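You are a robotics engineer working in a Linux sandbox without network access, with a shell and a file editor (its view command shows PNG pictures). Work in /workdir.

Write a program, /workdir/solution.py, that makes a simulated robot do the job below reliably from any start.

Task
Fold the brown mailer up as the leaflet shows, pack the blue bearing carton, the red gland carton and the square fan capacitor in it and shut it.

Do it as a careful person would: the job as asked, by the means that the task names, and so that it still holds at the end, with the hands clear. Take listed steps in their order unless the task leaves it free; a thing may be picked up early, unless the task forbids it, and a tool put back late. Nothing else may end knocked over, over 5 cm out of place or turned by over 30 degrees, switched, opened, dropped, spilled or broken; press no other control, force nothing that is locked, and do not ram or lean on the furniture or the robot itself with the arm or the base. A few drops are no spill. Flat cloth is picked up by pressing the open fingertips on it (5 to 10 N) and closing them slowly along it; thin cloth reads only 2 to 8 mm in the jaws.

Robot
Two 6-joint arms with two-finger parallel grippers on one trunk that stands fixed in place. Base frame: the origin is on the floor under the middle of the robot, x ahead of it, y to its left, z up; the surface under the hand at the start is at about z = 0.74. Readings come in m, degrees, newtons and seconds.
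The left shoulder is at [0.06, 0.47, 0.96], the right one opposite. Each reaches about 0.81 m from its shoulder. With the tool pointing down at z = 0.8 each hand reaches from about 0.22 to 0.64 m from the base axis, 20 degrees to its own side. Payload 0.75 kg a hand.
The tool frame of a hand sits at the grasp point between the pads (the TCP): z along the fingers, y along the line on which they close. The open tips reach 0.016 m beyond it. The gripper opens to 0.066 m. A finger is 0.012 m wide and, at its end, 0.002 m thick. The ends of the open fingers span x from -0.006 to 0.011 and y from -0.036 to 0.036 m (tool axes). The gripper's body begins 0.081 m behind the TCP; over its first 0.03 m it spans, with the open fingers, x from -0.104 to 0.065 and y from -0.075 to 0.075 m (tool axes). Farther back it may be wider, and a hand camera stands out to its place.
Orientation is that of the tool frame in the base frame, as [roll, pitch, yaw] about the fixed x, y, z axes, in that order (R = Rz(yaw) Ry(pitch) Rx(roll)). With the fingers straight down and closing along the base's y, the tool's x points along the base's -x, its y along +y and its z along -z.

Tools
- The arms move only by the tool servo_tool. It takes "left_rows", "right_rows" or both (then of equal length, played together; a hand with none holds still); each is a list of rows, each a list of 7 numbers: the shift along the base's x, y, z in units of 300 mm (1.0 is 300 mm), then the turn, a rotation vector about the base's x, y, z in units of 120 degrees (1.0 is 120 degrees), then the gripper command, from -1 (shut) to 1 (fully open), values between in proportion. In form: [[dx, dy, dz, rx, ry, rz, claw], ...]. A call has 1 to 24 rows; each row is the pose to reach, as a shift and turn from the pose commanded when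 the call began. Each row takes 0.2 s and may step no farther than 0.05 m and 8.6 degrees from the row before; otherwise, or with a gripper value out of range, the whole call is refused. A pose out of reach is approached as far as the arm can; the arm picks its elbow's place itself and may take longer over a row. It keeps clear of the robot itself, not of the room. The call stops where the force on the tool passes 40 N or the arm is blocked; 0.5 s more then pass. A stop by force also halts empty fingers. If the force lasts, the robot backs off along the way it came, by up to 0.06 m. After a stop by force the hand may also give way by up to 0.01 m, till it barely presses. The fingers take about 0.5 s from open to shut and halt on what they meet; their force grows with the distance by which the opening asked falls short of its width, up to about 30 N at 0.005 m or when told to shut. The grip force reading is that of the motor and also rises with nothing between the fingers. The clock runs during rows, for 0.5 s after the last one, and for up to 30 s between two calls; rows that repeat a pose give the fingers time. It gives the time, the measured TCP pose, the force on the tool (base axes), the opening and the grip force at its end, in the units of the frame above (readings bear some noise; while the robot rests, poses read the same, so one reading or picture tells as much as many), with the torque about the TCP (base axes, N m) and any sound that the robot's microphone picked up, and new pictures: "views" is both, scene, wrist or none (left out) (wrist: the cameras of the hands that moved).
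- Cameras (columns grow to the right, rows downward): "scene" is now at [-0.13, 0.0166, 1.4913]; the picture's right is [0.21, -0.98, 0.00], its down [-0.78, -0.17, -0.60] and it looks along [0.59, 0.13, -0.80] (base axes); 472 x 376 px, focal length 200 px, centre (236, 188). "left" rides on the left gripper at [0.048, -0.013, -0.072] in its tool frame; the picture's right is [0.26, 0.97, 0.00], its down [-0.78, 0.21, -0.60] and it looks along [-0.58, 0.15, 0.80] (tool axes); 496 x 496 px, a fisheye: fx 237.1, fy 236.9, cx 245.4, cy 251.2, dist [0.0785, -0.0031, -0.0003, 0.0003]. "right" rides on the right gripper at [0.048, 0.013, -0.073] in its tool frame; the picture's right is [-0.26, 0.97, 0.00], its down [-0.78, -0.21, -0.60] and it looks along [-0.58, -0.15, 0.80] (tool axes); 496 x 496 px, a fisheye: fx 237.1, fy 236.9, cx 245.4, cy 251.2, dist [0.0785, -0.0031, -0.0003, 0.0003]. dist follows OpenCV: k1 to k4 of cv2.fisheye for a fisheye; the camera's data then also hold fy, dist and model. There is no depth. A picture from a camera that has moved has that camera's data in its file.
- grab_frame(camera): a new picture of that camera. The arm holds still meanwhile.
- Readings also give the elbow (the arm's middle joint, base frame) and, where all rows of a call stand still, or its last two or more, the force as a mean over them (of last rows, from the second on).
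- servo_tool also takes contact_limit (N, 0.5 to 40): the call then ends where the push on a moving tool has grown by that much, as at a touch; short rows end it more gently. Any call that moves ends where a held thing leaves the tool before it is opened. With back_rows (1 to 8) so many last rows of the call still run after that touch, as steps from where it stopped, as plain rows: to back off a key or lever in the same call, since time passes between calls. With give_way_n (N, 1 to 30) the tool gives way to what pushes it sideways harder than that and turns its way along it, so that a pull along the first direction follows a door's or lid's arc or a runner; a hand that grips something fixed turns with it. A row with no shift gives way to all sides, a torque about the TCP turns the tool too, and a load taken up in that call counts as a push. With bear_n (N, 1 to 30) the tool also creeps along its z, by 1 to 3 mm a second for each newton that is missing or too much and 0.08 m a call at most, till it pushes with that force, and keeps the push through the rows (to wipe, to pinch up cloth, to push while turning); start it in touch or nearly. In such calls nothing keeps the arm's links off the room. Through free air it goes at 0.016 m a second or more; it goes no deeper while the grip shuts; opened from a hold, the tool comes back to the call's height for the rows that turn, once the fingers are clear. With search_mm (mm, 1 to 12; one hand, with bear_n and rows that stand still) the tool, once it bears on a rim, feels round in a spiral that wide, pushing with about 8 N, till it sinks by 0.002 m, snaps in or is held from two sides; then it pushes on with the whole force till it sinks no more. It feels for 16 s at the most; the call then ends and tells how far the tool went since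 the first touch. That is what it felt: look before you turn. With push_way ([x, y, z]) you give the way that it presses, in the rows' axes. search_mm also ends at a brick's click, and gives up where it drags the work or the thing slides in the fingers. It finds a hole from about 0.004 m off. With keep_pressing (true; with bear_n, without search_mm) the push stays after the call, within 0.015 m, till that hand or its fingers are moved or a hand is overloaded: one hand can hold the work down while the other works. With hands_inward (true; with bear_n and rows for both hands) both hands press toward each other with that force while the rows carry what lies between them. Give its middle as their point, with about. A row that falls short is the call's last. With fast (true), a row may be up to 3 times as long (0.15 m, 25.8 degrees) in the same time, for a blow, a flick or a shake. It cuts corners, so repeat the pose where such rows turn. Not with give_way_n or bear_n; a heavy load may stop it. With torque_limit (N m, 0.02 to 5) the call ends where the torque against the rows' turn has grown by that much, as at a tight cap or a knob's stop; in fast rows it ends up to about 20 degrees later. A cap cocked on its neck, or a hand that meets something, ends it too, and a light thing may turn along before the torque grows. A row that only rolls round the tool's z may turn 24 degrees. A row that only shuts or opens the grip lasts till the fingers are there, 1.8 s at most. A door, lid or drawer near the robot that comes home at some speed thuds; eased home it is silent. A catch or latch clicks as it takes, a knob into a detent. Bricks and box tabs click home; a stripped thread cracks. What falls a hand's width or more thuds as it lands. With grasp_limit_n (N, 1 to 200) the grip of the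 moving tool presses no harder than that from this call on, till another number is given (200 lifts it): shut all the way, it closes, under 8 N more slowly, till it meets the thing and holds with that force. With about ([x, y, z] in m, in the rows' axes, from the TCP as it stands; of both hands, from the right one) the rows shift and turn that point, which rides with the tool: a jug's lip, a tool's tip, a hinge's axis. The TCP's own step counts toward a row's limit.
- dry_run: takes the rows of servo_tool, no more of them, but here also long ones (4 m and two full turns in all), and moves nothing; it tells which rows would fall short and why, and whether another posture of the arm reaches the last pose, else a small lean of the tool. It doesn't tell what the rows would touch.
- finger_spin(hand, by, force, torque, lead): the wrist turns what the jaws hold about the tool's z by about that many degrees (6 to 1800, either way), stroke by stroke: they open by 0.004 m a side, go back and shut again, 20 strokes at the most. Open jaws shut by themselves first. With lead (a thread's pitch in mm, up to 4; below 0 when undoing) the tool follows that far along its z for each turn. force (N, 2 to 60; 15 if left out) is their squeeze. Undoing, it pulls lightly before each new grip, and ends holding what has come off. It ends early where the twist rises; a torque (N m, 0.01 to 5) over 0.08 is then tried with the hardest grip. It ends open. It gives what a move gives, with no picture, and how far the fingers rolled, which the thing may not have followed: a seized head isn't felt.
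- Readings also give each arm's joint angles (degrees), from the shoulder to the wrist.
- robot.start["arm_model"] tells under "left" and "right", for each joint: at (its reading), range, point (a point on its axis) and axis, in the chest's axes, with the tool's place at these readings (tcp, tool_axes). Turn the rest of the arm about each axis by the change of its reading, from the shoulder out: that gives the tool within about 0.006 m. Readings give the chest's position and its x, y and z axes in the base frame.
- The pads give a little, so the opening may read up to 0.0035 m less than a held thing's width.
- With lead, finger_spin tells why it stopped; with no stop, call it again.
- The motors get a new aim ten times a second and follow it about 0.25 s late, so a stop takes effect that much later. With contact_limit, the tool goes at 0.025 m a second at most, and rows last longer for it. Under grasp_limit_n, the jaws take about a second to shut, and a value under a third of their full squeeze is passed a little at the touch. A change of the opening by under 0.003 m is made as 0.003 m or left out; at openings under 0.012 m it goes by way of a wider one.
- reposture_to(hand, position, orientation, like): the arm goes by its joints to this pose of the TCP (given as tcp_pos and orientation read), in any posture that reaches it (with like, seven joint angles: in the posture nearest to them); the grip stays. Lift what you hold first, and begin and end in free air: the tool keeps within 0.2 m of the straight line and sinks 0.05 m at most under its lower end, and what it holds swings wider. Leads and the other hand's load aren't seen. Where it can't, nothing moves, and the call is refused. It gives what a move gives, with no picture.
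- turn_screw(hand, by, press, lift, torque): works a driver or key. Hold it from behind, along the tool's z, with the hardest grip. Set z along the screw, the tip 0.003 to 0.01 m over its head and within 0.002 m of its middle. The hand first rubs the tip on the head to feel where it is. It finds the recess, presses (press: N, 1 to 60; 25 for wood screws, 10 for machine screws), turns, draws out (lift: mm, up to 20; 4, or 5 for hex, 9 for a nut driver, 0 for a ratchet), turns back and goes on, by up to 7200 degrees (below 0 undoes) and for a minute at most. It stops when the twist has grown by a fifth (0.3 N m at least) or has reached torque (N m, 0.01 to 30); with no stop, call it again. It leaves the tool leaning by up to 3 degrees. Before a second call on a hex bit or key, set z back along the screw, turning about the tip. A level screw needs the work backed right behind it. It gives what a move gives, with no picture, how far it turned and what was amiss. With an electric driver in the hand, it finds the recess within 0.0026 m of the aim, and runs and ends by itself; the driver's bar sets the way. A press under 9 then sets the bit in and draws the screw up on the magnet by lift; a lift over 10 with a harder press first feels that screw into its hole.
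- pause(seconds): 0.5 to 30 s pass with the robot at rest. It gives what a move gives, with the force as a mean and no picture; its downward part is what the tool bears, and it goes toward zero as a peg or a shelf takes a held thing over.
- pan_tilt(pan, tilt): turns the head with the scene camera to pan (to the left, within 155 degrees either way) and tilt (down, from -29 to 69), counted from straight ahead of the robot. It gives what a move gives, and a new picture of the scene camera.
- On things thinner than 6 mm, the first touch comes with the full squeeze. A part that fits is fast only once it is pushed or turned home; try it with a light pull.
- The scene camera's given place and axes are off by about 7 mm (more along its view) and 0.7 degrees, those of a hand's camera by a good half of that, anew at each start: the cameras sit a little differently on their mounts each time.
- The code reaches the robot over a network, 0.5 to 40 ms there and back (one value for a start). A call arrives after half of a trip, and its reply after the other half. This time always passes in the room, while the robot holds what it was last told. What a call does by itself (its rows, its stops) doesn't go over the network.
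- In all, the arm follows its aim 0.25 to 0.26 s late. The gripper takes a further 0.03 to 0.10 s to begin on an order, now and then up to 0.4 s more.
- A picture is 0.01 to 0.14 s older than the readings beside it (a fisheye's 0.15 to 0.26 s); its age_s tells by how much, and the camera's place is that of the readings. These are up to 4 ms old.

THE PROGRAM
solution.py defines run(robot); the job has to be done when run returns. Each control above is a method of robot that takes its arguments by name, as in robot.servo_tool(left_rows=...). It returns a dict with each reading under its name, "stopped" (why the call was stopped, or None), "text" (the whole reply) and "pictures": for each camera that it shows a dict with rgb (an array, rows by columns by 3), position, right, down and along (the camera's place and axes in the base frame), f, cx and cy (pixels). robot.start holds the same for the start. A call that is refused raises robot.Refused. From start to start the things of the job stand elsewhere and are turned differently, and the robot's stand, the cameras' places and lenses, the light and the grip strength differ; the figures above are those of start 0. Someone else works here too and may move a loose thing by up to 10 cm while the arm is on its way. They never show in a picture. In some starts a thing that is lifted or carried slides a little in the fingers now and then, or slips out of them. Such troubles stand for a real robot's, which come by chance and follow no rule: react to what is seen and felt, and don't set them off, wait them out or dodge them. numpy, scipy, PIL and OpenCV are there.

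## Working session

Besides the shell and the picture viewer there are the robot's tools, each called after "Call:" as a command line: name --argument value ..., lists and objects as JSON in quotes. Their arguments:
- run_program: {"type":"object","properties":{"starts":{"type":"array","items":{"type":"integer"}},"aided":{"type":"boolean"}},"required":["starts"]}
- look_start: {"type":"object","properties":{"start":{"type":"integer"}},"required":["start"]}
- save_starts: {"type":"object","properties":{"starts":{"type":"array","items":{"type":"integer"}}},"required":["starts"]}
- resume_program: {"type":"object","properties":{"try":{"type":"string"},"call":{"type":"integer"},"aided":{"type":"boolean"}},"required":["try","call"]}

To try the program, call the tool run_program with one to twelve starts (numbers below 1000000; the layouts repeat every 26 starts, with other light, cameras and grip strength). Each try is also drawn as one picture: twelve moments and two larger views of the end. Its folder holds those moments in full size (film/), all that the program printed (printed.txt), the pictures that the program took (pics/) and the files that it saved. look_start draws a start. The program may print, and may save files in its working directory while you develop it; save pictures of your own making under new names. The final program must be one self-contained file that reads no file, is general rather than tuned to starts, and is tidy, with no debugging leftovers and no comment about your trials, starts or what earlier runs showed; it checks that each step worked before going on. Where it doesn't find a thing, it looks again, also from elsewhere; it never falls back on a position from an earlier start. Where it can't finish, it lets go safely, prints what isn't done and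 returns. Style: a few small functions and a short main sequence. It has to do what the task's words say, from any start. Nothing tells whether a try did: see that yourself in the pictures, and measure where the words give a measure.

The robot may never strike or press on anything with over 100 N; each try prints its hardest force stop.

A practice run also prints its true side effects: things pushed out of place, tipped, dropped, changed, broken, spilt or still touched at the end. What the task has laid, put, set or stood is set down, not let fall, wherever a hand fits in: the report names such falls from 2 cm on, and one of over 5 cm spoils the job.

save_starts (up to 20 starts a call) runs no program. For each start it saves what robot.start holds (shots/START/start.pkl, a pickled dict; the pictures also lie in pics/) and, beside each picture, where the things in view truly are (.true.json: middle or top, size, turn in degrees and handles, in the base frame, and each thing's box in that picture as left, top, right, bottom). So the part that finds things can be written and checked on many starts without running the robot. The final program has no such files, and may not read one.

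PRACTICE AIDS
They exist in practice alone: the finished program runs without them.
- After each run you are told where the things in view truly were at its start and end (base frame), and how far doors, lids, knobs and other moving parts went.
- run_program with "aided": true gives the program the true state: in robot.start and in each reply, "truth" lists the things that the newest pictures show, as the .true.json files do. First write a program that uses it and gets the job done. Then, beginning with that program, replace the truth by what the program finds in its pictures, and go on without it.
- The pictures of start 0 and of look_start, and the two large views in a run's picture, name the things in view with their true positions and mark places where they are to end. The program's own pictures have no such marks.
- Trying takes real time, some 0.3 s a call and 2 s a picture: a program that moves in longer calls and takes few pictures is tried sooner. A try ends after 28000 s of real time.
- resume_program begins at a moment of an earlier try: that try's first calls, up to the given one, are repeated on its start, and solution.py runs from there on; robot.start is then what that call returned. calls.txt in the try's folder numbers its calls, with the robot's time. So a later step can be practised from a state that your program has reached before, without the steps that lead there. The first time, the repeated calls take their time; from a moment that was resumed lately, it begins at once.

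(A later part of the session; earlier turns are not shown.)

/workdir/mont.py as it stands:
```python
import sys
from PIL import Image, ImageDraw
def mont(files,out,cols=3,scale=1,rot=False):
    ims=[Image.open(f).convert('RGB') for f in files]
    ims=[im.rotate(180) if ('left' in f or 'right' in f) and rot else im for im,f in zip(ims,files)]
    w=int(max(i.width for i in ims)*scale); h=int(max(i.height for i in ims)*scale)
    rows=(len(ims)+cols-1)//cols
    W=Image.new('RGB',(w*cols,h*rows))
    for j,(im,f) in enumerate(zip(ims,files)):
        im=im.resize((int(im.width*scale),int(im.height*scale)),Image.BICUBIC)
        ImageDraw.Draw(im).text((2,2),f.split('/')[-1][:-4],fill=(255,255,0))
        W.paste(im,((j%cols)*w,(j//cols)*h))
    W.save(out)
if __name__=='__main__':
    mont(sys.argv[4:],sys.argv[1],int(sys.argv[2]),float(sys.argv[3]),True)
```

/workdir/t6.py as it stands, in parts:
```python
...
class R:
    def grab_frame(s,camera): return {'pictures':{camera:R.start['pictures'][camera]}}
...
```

Call:
run_program --starts '[2617,2618,2619,2620,2621,2622,2623]'

```text
start 2617: the program ran to its end; ended at 1366 s after 842 calls; force stops 0; side effects: none; picture: runs/071_start2617/film.png
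truly, at the start (base frame, m): brown mailer middle [0.381, 0.173, 0.741], turned -77.0 degrees; blue bearing carton middle [0.329, 0.432, 0.748], turned -94.0 degrees; brown mailer inside top [0.385, 0.173, 0.743], turned -77.0 degrees; red gland carton middle [0.428, 0.552, 0.749], turned -177.0 degrees; square fan capacitor middle [0.345, -0.214, 0.748], turned -128.0 degrees; brown mailer right front ear middle [0.324, 0.036, 0.741], turned to -0.0 degrees (shut 90.0, open 0.0); brown mailer right outer wall middle [0.411, 0.046, 0.741], turned to -0.0 degrees (shut 90.0, open 0.0); brown mailer right wall top middle [0.419, 0.012, 0.741], turned to 0.0 degrees (shut 90.0, open 0.0); brown mailer right inner wall middle [0.427, -0.021, 0.741], turned to 0.0 degrees (shut 90.0, open 0.0); brown mailer front wall middle [0.295, 0.152, 0.741], turned to 0.0 degrees (shut 90.0, open 0.0); brown mailer left inner wall middle [0.335, 0.366, 0.741], turned to 0.0 degrees (shut 90.0, open 0.0); brown mailer right back ear middle [0.493, 0.076, 0.741], turned to 0.0 degrees (shut 90.0, open 0.0); brown mailer left wall top middle [0.342, 0.333, 0.741], turned to 0.0 degrees (shut 90.0, open 0.0); brown mailer left outer wall middle [0.351, 0.299, 0.741], turned to -0.0 degrees (shut 90.0, open 0.0); brown mailer back wall middle [0.466, 0.193, 0.741], turned to -0.0 degrees (shut 90.0, open 0.0); brown mailer left back ear middle [0.437, 0.309, 0.741], turned to 0.0 degrees (shut 90.0, open 0.0)
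truly, at the end (base frame, m): blue motor stator middle [0.388, -0.69, 0.765], turned -90.0 degrees; drive end shield middle [0.315, -0.78, 0.779], turned -90.0 degrees; brown mailer left wall top middle [0.411, 0.109, 0.805], turned to 85.9 degrees (shut 90.0, open 0.0); brown mailer left outer wall middle [0.411, 0.112, 0.773], turned to 89.6 degrees (shut 90.0, open 0.0); brown mailer left lid wing middle [0.412, 0.101, 0.779], turned to 89.0 degrees (shut 90.0, open 0.0); brown mailer right wall top middle [0.412, -0.082, 0.804], turned to 92.3 degrees (shut 90.0, open 0.0); brown mailer right outer wall middle [0.412, -0.085, 0.773], turned to 89.6 degrees (shut 90.0, open 0.0); little yellow capacitor middle [0.495, -0.81, 0.762], turned -90.0 degrees; brown mailer right inner wall middle [0.412, -0.078, 0.773], turned to 87.1 degrees (shut 90.0, open 0.0)
truly, parts that move: brown mailer right front ear turns from 90 (shut) to 0 (open) degrees: -0 at the start, -76.4 to 172 on the way, 89.5 at the end; brown mailer right outer wall turns from 90 (shut) to 0 (open) degrees: -0 at the start, -0.1 to 90.5 on the way, 89.6 at the end; brown mailer right wall top turns from 90 (shut) to 0 (open) degrees: 0 at the start, -0.4 to 99.3 on the way, 92.3 at the end; brown mailer right inner wall turns from 90 (shut) to 0 (open) degrees: 0 at the start, 0 to 109 on the way, 87.1 at the end; brown mailer front wall turns from 90 (shut) to 0 (open) degrees: 0 at the start, 0 to 161.6 on the way, 89.3 at the end; brown mailer left inner wall turns from 90 (shut) to 0 (open) degrees: 0 at the start, 0 to 110.7 on the way, 93.4 at the end; brown mailer right back ear turns from 90 (shut) to 0 (open) degrees: 0 at the start, -33.2 to 169.1 on the way, 89.5 at the end; brown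 mailer left wall top turns from 90 (shut) to 0 (open) degrees: 0 at the start, 0 to 98.3 on the way, 85.9 at the end

start 2618: the program ran to its end; ended at 1366 s after 811 calls; force stops 0; side effects: none; picture: runs/071_start2618/film.png
truly, at the start (base frame, m): brown mailer middle [0.27, 0.058, 0.741], turned -94.0 degrees; blue bearing carton middle [0.41, 0.196, 0.748], turned -153.0 degrees; brown mailer inside top [0.274, 0.058, 0.743], turned -94.0 degrees; red gland carton middle [0.315, 0.37, 0.749], turned -61.0 degrees; square fan capacitor middle [0.234, -0.237, 0.748], turned 85.0 degrees; brown mailer right outer wall middle [0.262, -0.072, 0.741], turned to -0.0 degrees (shut 90.0, open 0.0); brown mailer right wall top middle [0.259, -0.107, 0.741], turned to 0.0 degrees (shut 90.0, open 0.0); brown mailer right back ear middle [0.349, -0.067, 0.741], turned to 0.0 degrees (shut 90.0, open 0.0); brown mailer right inner wall middle [0.257, -0.141, 0.741], turned to 0.0 degrees (shut 90.0, open 0.0); brown mailer right front ear middle [0.176, -0.056, 0.741], turned to -0.0 degrees (shut 90.0, open 0.0); brown mailer back wall middle [0.358, 0.052, 0.741], turned to -0.0 degrees (shut 90.0, open 0.0); brown mailer left back ear middle [0.364, 0.172, 0.741], turned to 0.0 degrees (shut 90.0, open 0.0); brown mailer front wall middle [0.182, 0.063, 0.741], turned to 0.0 degrees (shut 90.0, open 0.0); brown mailer left wall top middle [0.281, 0.222, 0.741], turned to 0.0 degrees (shut 90.0, open 0.0); brown mailer left inner wall middle [0.283, 0.257, 0.741], turned to 0.0 degrees (shut 90.0, open 0.0); brown mailer right lid wing middle [0.437, -0.063, 0.741], turned to 0.0 degrees (shut 90.0, open 0.0)
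truly, at the end (base frame, m): brown mailer left wall top middle [0.409, 0.098, 0.804], turned to 91.4 degrees (shut 90.0, open 0.0); brown mailer right wall top middle [0.401, -0.092, 0.805], turned to 84.6 degrees (shut 90.0, open 0.0); brown mailer left outer wall middle [0.409, 0.102, 0.773], turned to 89.6 degrees (shut 90.0, open 0.0); brown mailer right outer wall middle [0.401, -0.095, 0.773], turned to 89.6 degrees (shut 90.0, open 0.0); brown mailer left lid wing middle [0.41, 0.091, 0.779], turned to 89.0 degrees (shut 90.0, open 0.0); brown mailer right inner wall middle [0.401, -0.088, 0.774], turned to 94.7 degrees (shut 90.0, open 0.0); blue motor stator middle [0.338, -0.84, 0.765], turned -90.0 degrees
truly, parts that move: brown mailer right outer wall turns from 90 (shut) to 0 (open) degrees: -0 at the start, -0.7 to 90.5 on the way, 89.6 at the end; brown mailer right wall top turns from 90 (shut) to 0 (open) degrees: 0 at the start, -4.2 to 99.5 on the way, 84.6 at the end; brown mailer right back ear turns from 90 (shut) to 0 (open) degrees: 0 at the start, -33.1 to 172 on the way, 89.5 at the end; brown mailer right inner wall turns from 90 (shut) to 0 (open) degrees: 0 at the start, 0 to 108.4 on the way, 94.7 at the end; brown mailer right front ear turns from 90 (shut) to 0 (open) degrees: -0 at the start, -75.9 to 172 on the way, 89.5 at the end; brown mailer back wall turns from 90 (shut) to 0 (open) degrees: -0 at the start, -0.1 to 149.6 on the way, 91.2 at the end; brown mailer left back ear turns from 90 (shut) to 0 (open) degrees: 0 at the start, -34.8 to 166.3 on the way, 89.5 at the end; brown mailer front wall turns from 90 (shut) to 0 (open) degrees: 0 at the start, -0.7 to 161.4 on the way, 89.2 at the end

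start 2619: the program ran to its end; ended at 1378 s after 831 calls; force stops 0; side effects: none; picture: runs/071_start2619/film.png
truly, at the start (base frame, m): brown mailer middle [0.253, 0.094, 0.741], turned -87.0 degrees; blue bearing carton middle [0.519, 0.298, 0.748], turned 150.0 degrees; brown mailer inside top [0.257, 0.095, 0.743], turned -87.0 degrees; red gland carton middle [0.418, 0.394, 0.749], turned -36.0 degrees; square fan capacitor middle [0.317, -0.367, 0.748], turned -162.0 degrees; brown mailer right outer wall middle [0.26, -0.035, 0.741], turned to -0.0 degrees (shut 90.0, open 0.0); brown mailer right back ear middle [0.346, -0.021, 0.741], turned to 0.0 degrees (shut 90.0, open 0.0); brown mailer right wall top middle [0.262, -0.07, 0.741], turned to 0.0 degrees (shut 90.0, open 0.0); brown mailer right inner wall middle [0.263, -0.105, 0.741], turned to 0.0 degrees (shut 90.0, open 0.0); brown mailer right front ear middle [0.173, -0.03, 0.741], turned to -0.0 degrees (shut 90.0, open 0.0); brown mailer back wall middle [0.341, 0.099, 0.741], turned to -0.0 degrees (shut 90.0, open 0.0); brown mailer right lid wing middle [0.433, -0.007, 0.741], turned to 0.0 degrees (shut 90.0, open 0.0); brown mailer left back ear middle [0.333, 0.219, 0.741], turned to 0.0 degrees (shut 90.0, open 0.0); brown mailer front wall middle [0.165, 0.09, 0.741], turned to -0.0 degrees (shut 90.0, open 0.0); brown mailer left lid wing middle [0.422, 0.213, 0.741], turned to 0.0 degrees (shut 90.0, open 0.0); brown mailer lid middle [0.427, 0.103, 0.741], turned to -0.0 degrees (shut 90.0, open 0.0)
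truly, at the end (base frame, m): blue motor stator middle [0.338, -0.79, 0.765], turned -90.0 degrees; brown mailer left wall top middle [0.412, 0.105, 0.804], turned to 93.2 degrees (shut 90.0, open 0.0); brown mailer right wall top middle [0.405, -0.085, 0.805], turned to 87.6 degrees (shut 90.0, open 0.0); brown mailer left outer wall middle [0.412, 0.108, 0.773], turned to 89.6 degrees (shut 90.0, open 0.0); brown mailer right outer wall middle [0.405, -0.089, 0.773], turned to 89.6 degrees (shut 90.0, open 0.0); brown mailer left lid wing middle [0.413, 0.097, 0.779], turned to 89.0 degrees (shut 90.0, open 0.0); brown mailer right inner wall middle [0.405, -0.082, 0.774], turned to 91.8 degrees (shut 90.0, open 0.0)
truly, parts that move: brown mailer right outer wall turns from 90 (shut) to 0 (open) degrees: -0 at the start, -0.2 to 90.5 on the way, 89.6 at the end; brown mailer right back ear turns from 90 (shut) to 0 (open) degrees: 0 at the start, -32.7 to 168.2 on the way, 89.5 at the end; brown mailer right wall top turns from 90 (shut) to 0 (open) degrees: 0 at the start, -0.2 to 99.6 on the way, 87.6 at the end; brown mailer right inner wall turns from 90 (shut) to 0 (open) degrees: 0 at the start, 0 to 110.1 on the way, 91.8 at the end; brown mailer right front ear turns from 90 (shut) to 0 (open) degrees: -0 at the start, -76.4 to 172 on the way, 89.5 at the end; brown mailer back wall turns from 90 (shut) to 0 (open) degrees: -0 at the start, -0.2 to 149.3 on the way, 91.2 at the end; brown mailer right lid wing turns from 90 (shut) to 0 (open) degrees: 0 at the start, -2.1 to 96.4 on the way, 89 at the end; brown mailer left back ear turns from 90 (shut) to 0 (open) degrees: 0 at the start, -34.6 to 168.8 on the way, 89.5 at the end

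start 2620: the program ran to its end; ended at 1178 s after 713 calls; force stops 0; side effects: spares bearing on the floor; spares seal on the floor; spares seal was dropped, not set down; spares bearing was dropped, not set down; blue bearing carton was let fall 59 cm into its place; picture: runs/071_start2620/film.png
truly, at the start (base frame, m): brown mailer middle [0.343, 0.167, 0.741], turned -88.0 degrees; blue bearing carton middle [0.515, 0.432, 0.748], turned 52.0 degrees; brown mailer inside top [0.347, 0.167, 0.743], turned -88.0 degrees; red gland carton middle [0.44, 0.436, 0.749], turned 166.0 degrees; square fan capacitor middle [0.355, -0.321, 0.748], turned 63.0 degrees; brown mailer right front ear middle [0.261, 0.044, 0.741], turned to -0.0 degrees (shut 90.0, open 0.0); brown mailer right outer wall middle [0.348, 0.037, 0.741], turned to -0.0 degrees (shut 90.0, open 0.0); brown mailer right wall top middle [0.349, 0.002, 0.741], turned to 0.0 degrees (shut 90.0, open 0.0); brown mailer right inner wall middle [0.35, -0.032, 0.741], turned to 0.0 degrees (shut 90.0, open 0.0); brown mailer front wall middle [0.255, 0.164, 0.741], turned to -0.0 degrees (shut 90.0, open 0.0); brown mailer right back ear middle [0.434, 0.05, 0.741], turned to 0.0 degrees (shut 90.0, open 0.0); brown mailer back wall middle [0.431, 0.17, 0.741], turned to -0.0 degrees (shut 90.0, open 0.0); brown mailer right lid wing middle [0.522, 0.063, 0.741], turned to 0.0 degrees (shut 90.0, open 0.0); brown mailer left inner wall middle [0.336, 0.366, 0.741], turned to 0.0 degrees (shut 90.0, open 0.0); brown mailer left front ear middle [0.252, 0.284, 0.741], turned to -0.0 degrees (shut 90.0, open 0.0); brown mailer left wall top middle [0.337, 0.332, 0.741], turned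 to 0.0 degrees (shut 90.0, open 0.0)
truly, at the end (base frame, m): brown mailer middle [0.412, -0.356, 0.752], turned -92.0 degrees; brown mailer inside top [0.416, -0.357, 0.753], turned -92.0 degrees; square fan capacitor middle [0.354, -0.32, 0.748], turned 63.0 degrees; brown mailer right front ear middle [0.382, -0.45, 0.788], turned to 89.5 degrees (shut 90.0, open 0.0); brown mailer right wall top middle [0.42, -0.452, 0.814], turned to 95.0 degrees (shut 90.0, open 0.0); brown mailer right lid wing middle [0.451, -0.468, 0.854], turned to -1.1 degrees (shut 90.0, open 0.0); brown mailer tuck flap middle [0.421, -0.357, 0.929], turned to 0.9 degrees (shut 90.0, open 0.0); brown mailer right outer wall middle [0.414, -0.455, 0.783], turned to 89.6 degrees (shut 90.0, open 0.0); brown mailer right inner wall middle [0.414, -0.449, 0.783], turned to 85.4 degrees (shut 90.0, open 0.0); brown mailer front wall middle [0.362, -0.354, 0.794], turned to 89.5 degrees (shut 90.0, open 0.0); brown mailer lid middle [0.455, -0.358, 0.854], turned to 33.7 degrees (shut 90.0, open 0.0); brown mailer back wall middle [0.472, -0.359, 0.773], turned to 91.2 degrees (shut 90.0, open 0.0); brown mailer left wall top middle [0.427, -0.262, 0.814], turned to 95.0 degrees (shut 90.0, open 0.0); brown mailer left outer wall middle [0.422, -0.258, 0.783], turned to 89.6 degrees (shut 90.0, open 0.0); brown mailer left lid wing middle [0.46, -0.248, 0.854], turned to -1.2 degrees (shut 90.0, open 0.0); blue motor stator middle [0.438, -0.69, 0.765], turned -90.0 degrees
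truly, parts that move: brown mailer right front ear turns from 90 (shut) to 0 (open) degrees: -0 at the start, -75.5 to 172 on the way, 89.5 at the end; brown mailer right outer wall turns from 90 (shut) to 0 (open) degrees: -0 at the start, -2.1 to 90.4 on the way, 89.6 at the end; brown mailer right wall top turns from 90 (shut) to 0 (open) degrees: 0 at the start, -0.4 to 99.6 on the way, 95 at the end; brown mailer right inner wall turns from 90 (shut) to 0 (open) degrees: 0 at the start, 0 to 109.5 on the way, 85.4 at the end; brown mailer front wall turns from 90 (shut) to 0 (open) degrees: -0 at the start, -0.5 to 161.3 on the way, 89.5 at the end; brown mailer right back ear turns from 90 (shut) to 0 (open) degrees: 0 at the start, -40.6 to 168 on the way, 89.5 at the end; brown mailer back wall turns from 90 (shut) to 0 (open) degrees: -0 at the start, -0.1 to 150.6 on the way, 91.2 at the end; brown mailer right lid wing turns from 90 (shut) to 0 (open) degrees: 0 at the start, -7 to 1.1 on the way, -1.1 at the end
Stopped because the square fan capacitor was not found within reach. Not done: pack the square fan capacitor, bend the tuck flap, fold the wings in, shut the lid

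start 2621: the program ran to its end; ended at 1404 s after 851 calls; force stops 0; side effects: none; picture: runs/071_start2621/film.png
truly, at the start (base frame, m): brown mailer middle [0.423, 0.192, 0.741], turned -66.0 degrees; blue bearing carton middle [0.458, 0.404, 0.748], turned -55.0 degrees; brown mailer inside top [0.427, 0.194, 0.743], turned -66.0 degrees; red gland carton middle [0.311, 0.487, 0.749], turned 20.0 degrees; square fan capacitor middle [0.506, -0.108, 0.748], turned 58.0 degrees; brown mailer right front ear middle [0.392, 0.047, 0.741], turned to -0.0 degrees (shut 90.0, open 0.0); brown mailer front wall middle [0.343, 0.157, 0.741], turned to 0.0 degrees (shut 90.0, open 0.0); brown mailer left inner wall middle [0.343, 0.374, 0.741], turned to 0.0 degrees (shut 90.0, open 0.0); brown mailer right outer wall middle [0.475, 0.073, 0.741], turned to -0.0 degrees (shut 90.0, open 0.0); brown mailer left wall top middle [0.357, 0.343, 0.741], turned to 0.0 degrees (shut 90.0, open 0.0); brown mailer right wall top middle [0.489, 0.041, 0.741], turned to 0.0 degrees (shut 90.0, open 0.0); brown mailer left back ear middle [0.454, 0.337, 0.741], turned to 0.0 degrees (shut 90.0, open 0.0); brown mailer left outer wall middle [0.371, 0.311, 0.741], turned to -0.0 degrees (shut 90.0, open 0.0); brown mailer left front ear middle [0.295, 0.267, 0.741], turned to -0.0 degrees (shut 90.0, open 0.0); brown mailer right inner wall middle [0.503, 0.01, 0.741], turned to 0.0 degrees (shut 90.0, open 0.0); brown mailer left lid wing middle [0.539, 0.363, 0.741], turned to 0.0 degrees (shut 90.0, open 0.0)
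truly, at the end (base frame, m): blue motor stator middle [0.388, -0.69, 0.765], turned -90.0 degrees; drive end shield middle [0.315, -0.78, 0.779], turned -90.0 degrees; brown mailer left wall top middle [0.41, 0.104, 0.804], turned to 90.5 degrees (shut 90.0, open 0.0); brown mailer right wall top middle [0.403, -0.087, 0.804], turned to 93.1 degrees (shut 90.0, open 0.0); brown mailer left outer wall middle [0.411, 0.107, 0.773], turned to 89.6 degrees (shut 90.0, open 0.0); brown mailer left lid wing middle [0.411, 0.096, 0.779], turned to 89.0 degrees (shut 90.0, open 0.0); brown mailer right outer wall middle [0.403, -0.09, 0.773], turned to 89.6 degrees (shut 90.0, open 0.0); brown mailer right inner wall middle [0.403, -0.083, 0.773], turned to 86.3 degrees (shut 90.0, open 0.0); little yellow capacitor middle [0.495, -0.81, 0.762], turned -90.0 degrees
truly, parts that move: brown mailer right front ear turns from 90 (shut) to 0 (open) degrees: -0 at the start, -75.5 to 171.8 on the way, 89.5 at the end; brown mailer front wall turns from 90 (shut) to 0 (open) degrees: 0 at the start, 0 to 161.1 on the way, 89.3 at the end; brown mailer left inner wall turns from 90 (shut) to 0 (open) degrees: 0 at the start, 0 to 109.8 on the way, 88.8 at the end; brown mailer right outer wall turns from 90 (shut) to 0 (open) degrees: -0 at the start, -0.2 to 90.5 on the way, 89.6 at the end; brown mailer left wall top turns from 90 (shut) to 0 (open) degrees: 0 at the start, 0 to 98.6 on the way, 90.5 at the end; brown mailer right wall top turns from 90 (shut) to 0 (open) degrees: 0 at the start, -0.3 to 99.4 on the way, 93.1 at the end; brown mailer left back ear turns from 90 (shut) to 0 (open) degrees: 0 at the start, -34.4 to 170.3 on the way, 89.5 at the end; brown mailer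 left outer wall turns from 90 (shut) to 0 (open) degrees: -0 at the start, -0.4 to 90.5 on the way, 89.6 at the end

start 2622: the program ran to its end; ended at 1383 s after 857 calls; force stops 0; side effects: none; picture: runs/071_start2622/film.png
truly, at the start (base frame, m): brown mailer middle [0.375, 0.1, 0.741], turned -65.0 degrees; blue bearing carton middle [0.43, 0.307, 0.748], turned 164.0 degrees; brown mailer inside top [0.379, 0.101, 0.743], turned -65.0 degrees; red gland carton middle [0.518, 0.362, 0.749], turned -30.0 degrees; square fan capacitor middle [0.42, -0.347, 0.748], turned -22.0 degrees; brown mailer right front ear middle [0.347, -0.046, 0.741], turned to -0.0 degrees (shut 90.0, open 0.0); brown mailer front wall middle [0.296, 0.063, 0.741], turned to 0.0 degrees (shut 90.0, open 0.0); brown mailer right outer wall middle [0.43, -0.018, 0.741], turned to -0.0 degrees (shut 90.0, open 0.0); brown mailer right wall top middle [0.444, -0.05, 0.741], turned to 0.0 degrees (shut 90.0, open 0.0); brown mailer left back ear middle [0.404, 0.245, 0.741], turned to 0.0 degrees (shut 90.0, open 0.0); brown mailer left outer wall middle [0.321, 0.218, 0.741], turned to -0.0 degrees (shut 90.0, open 0.0); brown mailer left wall top middle [0.306, 0.249, 0.741], turned to 0.0 degrees (shut 90.0, open 0.0); brown mailer right inner wall middle [0.459, -0.081, 0.741], turned to 0.0 degrees (shut 90.0, open 0.0); brown mailer left inner wall middle [0.292, 0.281, 0.741], turned to 0.0 degrees (shut 90.0, open 0.0); brown mailer left lid wing middle [0.488, 0.273, 0.741], turned to 0.0 degrees (shut 90.0, open 0.0); brown mailer left front ear middle [0.246, 0.172, 0.741], turned to -0.0 degrees (shut 90.0, open 0.0)
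truly, at the end (base frame, m): brown mailer left wall top middle [0.412, 0.107, 0.805], turned to 89.8 degrees (shut 90.0, open 0.0); brown mailer left outer wall middle [0.412, 0.11, 0.773], turned to 89.6 degrees (shut 90.0, open 0.0); blue motor stator middle [0.438, -0.79, 0.765], turned -90.0 degrees; brown mailer left lid wing middle [0.413, 0.099, 0.779], turned to 89.0 degrees (shut 90.0, open 0.0); brown mailer right wall top middle [0.415, -0.084, 0.804], turned to 92.4 degrees (shut 90.0, open 0.0); brown mailer right outer wall middle [0.415, -0.087, 0.773], turned to 89.6 degrees (shut 90.0, open 0.0); brown mailer right inner wall middle [0.415, -0.08, 0.773], turned to 87.0 degrees (shut 90.0, open 0.0)
truly, parts that move: brown mailer right front ear turns from 90 (shut) to 0 (open) degrees: -0 at the start, -75.6 to 172 on the way, 89.5 at the end; brown mailer front wall turns from 90 (shut) to 0 (open) degrees: 0 at the start, -0.2 to 161.4 on the way, 89.2 at the end; brown mailer right outer wall turns from 90 (shut) to 0 (open) degrees: -0 at the start, -0.2 to 90.5 on the way, 89.6 at the end; brown mailer right wall top turns from 90 (shut) to 0 (open) degrees: 0 at the start, -0.3 to 99.3 on the way, 92.4 at the end; brown mailer left back ear turns from 90 (shut) to 0 (open) degrees: 0 at the start, -33.2 to 167 on the way, 89.5 at the end; brown mailer left outer wall turns from 90 (shut) to 0 (open) degrees: -0 at the start, -0.2 to 90.6 on the way, 89.6 at the end; brown mailer left wall top turns from 90 (shut) to 0 (open) degrees: 0 at the start, -0.3 to 98.1 on the way, 89.8 at the end; brown mailer right inner wall turns from 90 (shut) to 0 (open) degrees: 0 at the start, 0 to 108.2 on the way, 87 at the end

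start 2623: the program ran to its end; ended at 1282 s after 748 calls; force stops 0; side effects: none; picture: runs/071_start2623/film.png
truly, at the start (base frame, m): brown mailer middle [0.271, -0.032, 0.741], turned -71.0 degrees; blue bearing carton middle [0.464, 0.179, 0.748], turned 84.0 degrees; brown mailer inside top [0.275, -0.03, 0.743], turned -71.0 degrees; red gland carton middle [0.238, 0.244, 0.749], turned -76.0 degrees; square fan capacitor middle [0.253, -0.364, 0.748], turned -37.0 degrees; brown mailer right inner wall middle [0.335, -0.22, 0.741], turned to 0.0 degrees (shut 90.0, open 0.0); brown mailer right wall top middle [0.324, -0.188, 0.741], turned to 0.0 degrees (shut 90.0, open 0.0); brown mailer right outer wall middle [0.312, -0.155, 0.741], turned to -0.0 degrees (shut 90.0, open 0.0); brown mailer right back ear middle [0.391, -0.117, 0.741], turned to 0.0 degrees (shut 90.0, open 0.0); brown mailer left lid wing middle [0.401, 0.129, 0.741], turned to 0.0 degrees (shut 90.0, open 0.0); brown mailer left back ear middle [0.315, 0.11, 0.741], turned to 0.0 degrees (shut 90.0, open 0.0); brown mailer right lid wing middle [0.472, -0.08, 0.741], turned to 0.0 degrees (shut 90.0, open 0.0); brown mailer right front ear middle [0.227, -0.173, 0.741], turned to -0.0 degrees (shut 90.0, open 0.0); brown mailer back wall middle [0.354, -0.003, 0.741], turned to -0.0 degrees (shut 90.0, open 0.0); brown mailer left wall top middle [0.218, 0.125, 0.741], turned to 0.0 degrees (shut 90.0, open 0.0); brown mailer left inner wall middle [0.207, 0.157, 0.741], turned to 0.0 degrees (shut 90.0, open 0.0)
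truly, at the end (base frame, m): brown mailer left wall top middle [0.421, 0.103, 0.805], turned to 85.1 degrees (shut 90.0, open 0.0); brown mailer left outer wall middle [0.421, 0.106, 0.773], turned to 89.6 degrees (shut 90.0, open 0.0); brown mailer right wall top middle [0.414, -0.087, 0.805], turned to 87.5 degrees (shut 90.0, open 0.0); brown mailer left inner wall middle [0.421, 0.099, 0.774], turned to 94.3 degrees (shut 90.0, open 0.0); brown mailer left lid wing middle [0.422, 0.095, 0.779], turned to 89.0 degrees (shut 90.0, open 0.0); brown mailer right outer wall middle [0.413, -0.09, 0.773], turned to 89.6 degrees (shut 90.0, open 0.0); brown mailer right inner wall middle [0.414, -0.083, 0.774], turned to 91.9 degrees (shut 90.0, open 0.0); blue motor stator middle [0.338, -0.84, 0.765], turned -90.0 degrees
truly, parts that move: brown mailer right inner wall turns from 90 (shut) to 0 (open) degrees: 0 at the start, 0 to 110.8 on the way, 91.9 at the end; brown mailer right wall top turns from 90 (shut) to 0 (open) degrees: 0 at the start, -0.3 to 99.2 on the way, 87.5 at the end; brown mailer right outer wall turns from 90 (shut) to 0 (open) degrees: -0 at the start, -0.2 to 90.4 on the way, 89.6 at the end; brown mailer right back ear turns from 90 (shut) to 0 (open) degrees: 0 at the start, -34.6 to 169.5 on the way, 89.5 at the end; brown mailer left lid wing turns from 90 (shut) to 0 (open) degrees: 0 at the start, -0.8 to 95.3 on the way, 89 at the end; brown mailer left back ear turns from 90 (shut) to 0 (open) degrees: 0 at the start, -32.7 to 164.9 on the way, 89.5 at the end; brown mailer right lid wing turns from 90 (shut) to 0 (open) degrees: 0 at the start, -3.5 to 95.5 on the way, 89 at the end; brown mailer right front ear turns from 90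 (shut) to 0 (open) degrees: -0 at the start, -76.3 to 172 on the way, 89.5 at the end
```

```bash
cd /workdir; cat runs/071_start2620/printed.txt; grep -v "servo_tool$\|grab_frame$" runs/071_start2620/calls.txt; ls runs/071_start2620/pics | grep png | tail -75 | tr '\n' ' '
```

```text
Stopped because the square fan capacitor was not found within reach. Not done: pack the square fan capacitor, bend the tuck flap, fold the wings in, shut the lid
1 1.2 s reposture_to
2 3.4 s reposture_to
3 4.5 s pan_tilt
301_left.png 307_scene.png 308_right.png 322_scene.png 323_right.png 329_scene.png 330_left.png 331_right.png 345_scene.png 346_left.png 347_right.png 384_scene.png 385_left.png 386_right.png 396_scene.png 397_left.png 398_right.png 433_scene.png 434_left.png 435_right.png 444_scene.png 445_left.png 446_right.png 466_scene.png 467_left.png 468_right.png 502_scene.png 503_left.png 504_right.png 519_scene.png 520_left.png 521_right.png 567_scene.png 568_left.png 569_right.png 573_left.png 576_left.png 587_scene.png 610_left.png 613_left.png 622_scene.png 648_right.png 654_scene.png 655_left.png 656_right.png 663_left.png 669_scene.png 670_left.png 671_right.png 678_right.png 683_scene.png 684_left.png 685_right.png 691_scene.png 692_left.png 693_right.png 698_left.png 703_scene.png 704_left.png 705_right.png 710_right.png 717_scene.png 718_left.png 719_right.png 724_scene.png 725_left.png 726_right.png 730_left.png 735_scene.png 736_left.png 737_right.png 743_right.png 749_scene.png 750_left.png 751_right.png 
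```

View /workdir/runs/071_start2620/film.png

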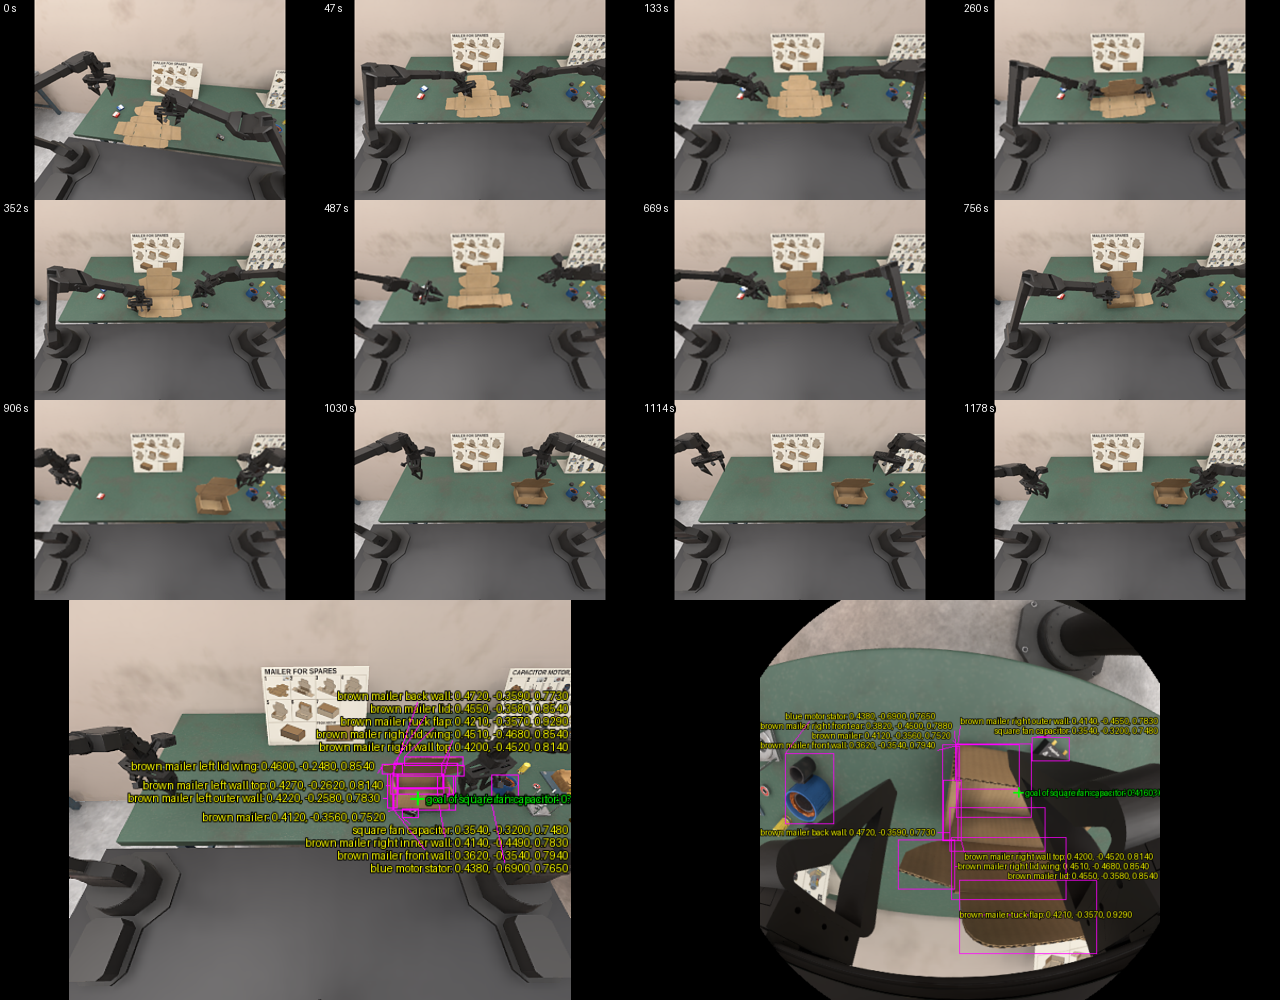

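```bash
cd /workdir && P=runs/071_start2620/pics; python3 mont.py v/a.png 3 1 $P/567_scene.png $P/568_left.png $P/569_right.png $P/587_scene.png $P/573_left.png $P/610_left.png $P/622_scene.png $P/654_scene.png $P/648_right.png; awk '$2>820 && $2<915' runs/071_start2620/calls.txt | sed 's/ s servo_tool//' | tr '\n' ';'
```

```text
521 820.8;522 822.1;523 823.6;524 825.1;525 826.3;526 828.4;527 828.4 s grab_frame;528 828.4 s grab_frame;529 828.5 s grab_frame;530 831.9;531 835.5;532 836.6;533 836.6 s grab_frame;534 838.4;535 839.6;536 839.6 s grab_frame;537 841.0;538 842.1;539 843.2;540 844.4;541 845.9;542 848.6;543 849.9;544 855.3;545 857.0;546 858.1;547 858.1 s grab_frame;548 862.7;549 866.1;550 867.2;551 868.4;552 869.5;553 873.6;554 874.7;555 880.2;556 881.7;557 887.2;558 888.7;559 890.8;560 893.3;561 897.3;562 902.7;563 906.0;564 907.1;565 908.2;566 909.4;567 912.2;568 913.3;569 913.3 s grab_frame;
```

View /workdir/v/a.png

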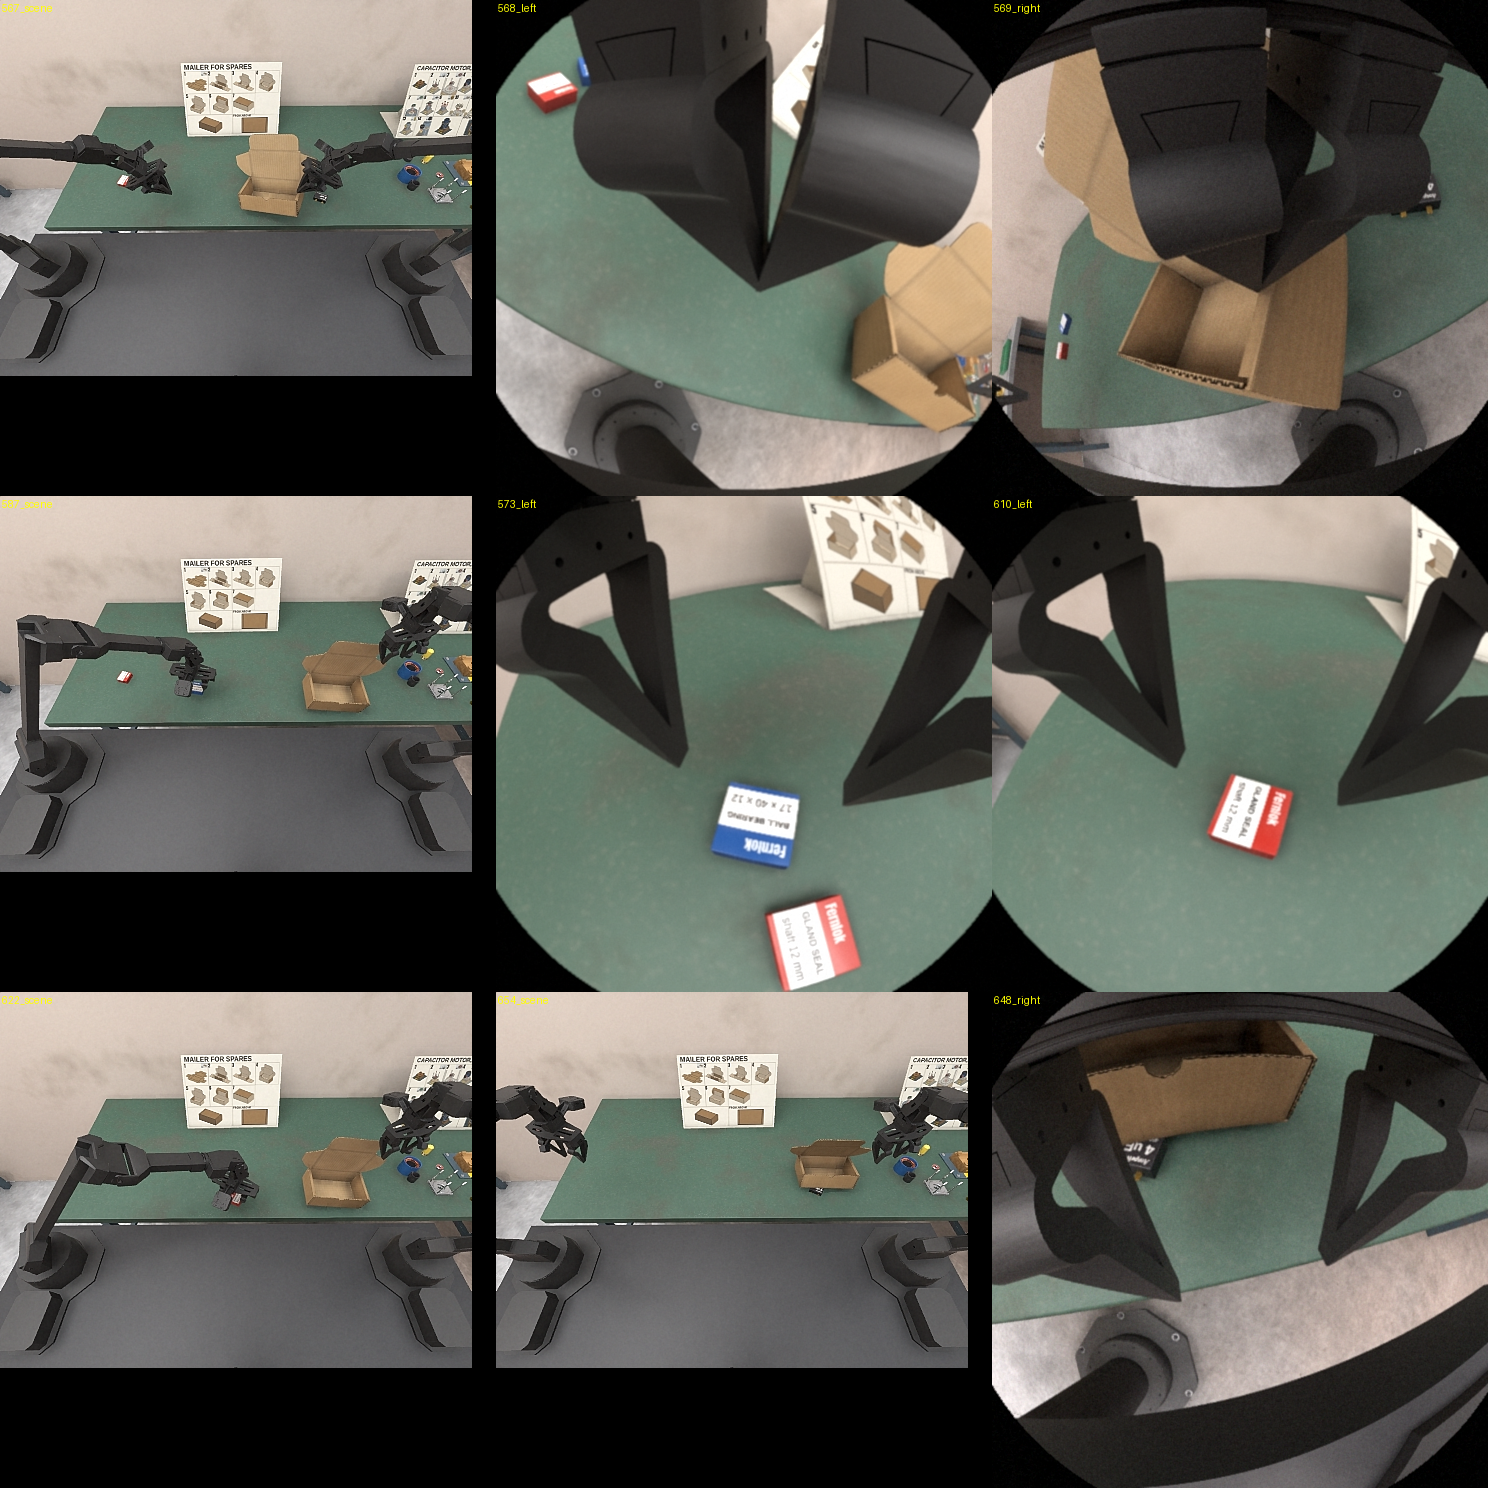

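```bash
cd /workdir && cat dev.py; P=runs/071_start2620/pics; python3 - <<'EOF'
from PIL import Image
import glob,re
P='runs/071_start2620/pics/'
W=Image.new('RGB',(1500,500))
for k,f in enumerate(['466_scene','502_scene','519_scene']):
    W.paste(Image.open(P+f+'.png').convert('RGB').crop((160,100,320,260)).resize((500,500),Image.LANCZOS),(500*k,0))
W.save('v/a.png')
EOF
awk '$2>735 && $2<822' runs/071_start2620/calls.txt | sed 's/ s servo_tool//' | tr '\n' ';'
```

```text
import pickle, glob, os, traceback, numpy as np
from lib import *
np.set_printoptions(suppress=True,precision=1,linewidth=200)
class Rec:
    """wraps the robot: counts calls, keeps a log"""
    def __init__(s,robot,n=0): s._r=robot; s.n=n; s.start=robot.start; s.Refused=robot.Refused; s.log=[]; s.truth=None
    def __getattr__(s,k):
        f=getattr(s._r,k)
        def g(**a):
            r=f(**a); s.n+=1
            if r.get('truth'): s.truth=r['truth']
            return r
        return g
def key(r): return (round(r['t'],1),tuple(r['left_joint angles']),tuple(r['right_joint angles']))
def mark(c,name):
    rob=c.robot; c.take(rob.pause(seconds=.5)); c.robot=None
    pickle.dump((key(c.reply),rob.n,c),open(f'ck_{name}.pkl','wb')); c.robot=rob
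    print('MARK',name,'call',rob.n,'t',c.reply['t'])
def begin(robot):
    if robot.start['t']<0.01: return Cell(Rec(robot)),None
    best=[]; me=key(robot.start)
    for f in glob.glob('/workdir/runs/*/ck_*.pkl'):
        if os.path.getmtime(f)<os.path.getmtime('/workdir/job_046.py'): continue
        k,n,c=pickle.load(open(f,'rb')); best.append((abs(k[0]-me[0])*.15+abs(np.subtract(k[1]+k[2],me[1]+me[2])).max(),f,n,c))
    d,f,n,c=min(best,key=lambda b:b[0])
    assert d<6,(d,f)
    c.robot=Rec(robot,n); c.take(robot.start); print('resumed',f,d); return c,os.path.basename(f)[3:-4]
SH={'brown mailer ':'','left ':'L','right ':'R',' wall':'',' ear':'E','lid wing':'wing',' flap':'','wall ':''}
def truth(c):
    out={}
    for t in c.robot.truth or []:
        n=t['name']
        if 'now' in t:
            for a,b in SH.items(): n=n.replace(a,b)
            out[n]=t['now']
        elif n=='brown mailer': out['box']=(t['centre'],t['yaw']+90,t['tilt'])
    return out
def tipof(c,h): return apply(inv(c.box)@c.arms[h].pose,TIP)
def snap(c,tag,cams=('scene',)):
    T={}; pics={}
    for cam in cams:
        pics[cam]=(c.bare_view if tag=='item' else c.view)(cam); T.update(truth(c))
    c.nsnap=getattr(c,'nsnap',0)+1
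    pickle.dump((pics,c.box,{h:(a.pose,a.width) for h,a in c.arms.items()},T,dict(c.angles)),open(f'snap_{c.nsnap:03d}_{tag}.pkl','wb'))
    print(tag,'L',tipof(c,'left'),round(c.arms['left'].width,1),'R',tipof(c,'right'),round(c.arms['right'].width,1),' '.join(f'{k}={v}' for k,v in T.items() if k=='box' or abs(v)>1))
    return T
_take=Cell.take
def take(self,reply):
    _take(self,reply)
    odd=[l[:150] for l in reply['text'].split('\n') if 'out of reach' in l or l.startswith('stopped') or 'sound' in l or 'hear' in l]
    if odd: print('   !!',reply['t'],odd)
    big={h[0]:np.r_[reply[h+'_contact_force']].round() for h in HANDS if norm(reply[h+'_contact_force'])>LOUD[0]}
    if big and 'grab' not in reply['text'][:40]: print('   F',reply['t'],*[f'{k}{v}' for k,v in big.items()])
LOUD=[28]
Cell.take=take
_look=Cell.look
def short(n):
    for a,b in SH.items(): n=n.replace(a,b)
    return n
def look(c,*a,**k):
    prior=(c.box,dict(c.angles)); views={}; T={}
    for h in ('scene',*HANDS):
        pic,cam=c.view(h); views[h]=({**pic,'rgb':np.clip(pic['rgb'],0,255).astype(np.uint8)},cam); T.update(truth(c))
    c.view=lambda h:({**views[h][0],'rgb':views[h][0]['rgb'].astype(np.float32)},views[h][1])
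    d=_look(c,*a,**k); del c.view
    c.nlook=getattr(c,'nlook',0)+1
    pickle.dump((views,prior,a,k,dict(T),c.box,{h:(x.pose,x.width) for h,x in c.arms.items()},traceback.extract_stack()[-2].name),open(f'look_{c.nlook:03d}.pkl','wb'))
    b=T.pop('box',None)
    e=np.r_[c.box[:2,3]-np.array(b[0][:2])*1000,yaw_of(c.box)-b[1]] if b else ''
    say('look',*[h[0] for h in (a[0] if a else ())],'n',getattr(c,'count',0),'moved',d,np.r_[c.box[:2,3],yaw_of(c.box)],'err',e,' '.join(f'{short(n)}={v:.0f}/{T.get(short(n),"?")}' for n,v in c.angles.items() if abs(v-T.get(short(n),v))>4 or n in [*(a[1] if len(a)>1 else ()),*k.get('search',())]))
    return d
Cell.look=look
def item_truth(c,name):
    for t in c.robot.truth or []:
        if t['name']==name: return np.r_[np.array(t['centre'])*1000,t['yaw'],t['tilt']]

OLD={'inner':3,'back':4,'walls':5,'leftside':6,'sides':7,'tray':8,'red':11,'tucked':12,'led':13,'step1':1,'step2':2}
def resume(robot,steps):
    import dev
    c,at=dev.begin(robot)
    k=0 if not at else OLD[at] if at in OLD else int(at[1:])
    return c,steps[k:int(os.environ.get('UNTIL',UNTIL[0]))]
UNTIL=[99]

import builtins, sys
_print=builtins.print
def quiet(*a,**k):
    with open('log.txt','a') as f: _print(*a,file=f)
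    if str(a[0]).startswith('Stopped'): _print(*a)
_begin=begin
def begin(robot):
    builtins.print=quiet
    return _begin(robot)
471 735.2;472 739.9;473 741.0;474 742.5;475 744.9;476 746.6;477 748.5;478 751.9;479 756.2;480 756.2 s grab_frame;481 756.2 s grab_frame;482 756.2 s grab_frame;483 759.3;484 760.6;485 761.7;486 763.6;487 767.4;488 769.9;489 772.0;490 773.1;491 774.3;492 775.4;493 777.4;494 779.1;495 780.7;496 782.0;497 783.5;498 784.6;499 786.0;500 788.2;501 789.5;502 791.2;503 792.6;504 794.8;505 796.1;506 797.9;507 800.2;508 802.8;509 804.7;510 807.5;511 808.6;512 809.7;513 810.8;514 811.9;515 813.2;516 814.8;517 816.3;518 817.4;519 818.5;520 819.6;521 820.8;
```

View /workdir/v/a.png

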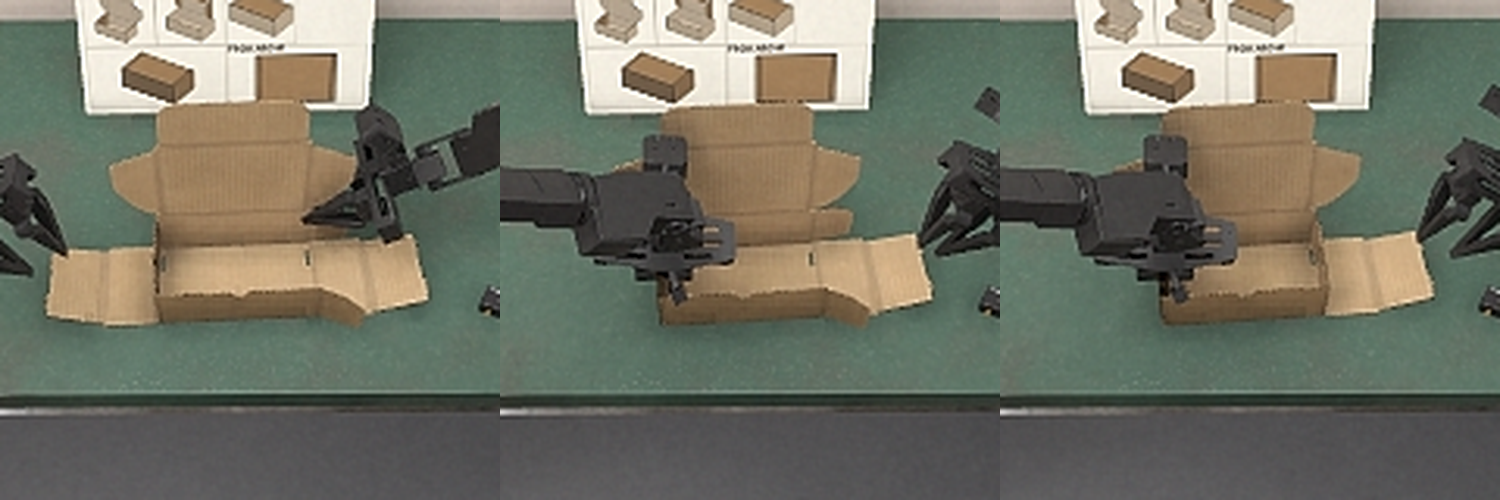

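```bash
cd /workdir && cp solution.py final_071.py && cat > probe_look.py <<'EOF'
import numpy as np
def run(robot):
    seen={}
    for cam in ('scene','right','left'):
        r=robot.grab_frame(camera=cam)
        for t in r.get('truth') or []:
            if 'now' in t: seen[t['name'][13:]]=t['now']
            elif t['name']=='brown mailer': seen['box']=(t['centre'],t['yaw'],t['tilt'])
    print(seen)
    for h in ('left','right'): print(h,r[h+'_tcp_pos'],r[h+'_orientation'],r[h+'_width'],r[h+'_contact_force'])
EOF
cp probe_look.py solution.py
```

```text
(no output)
```

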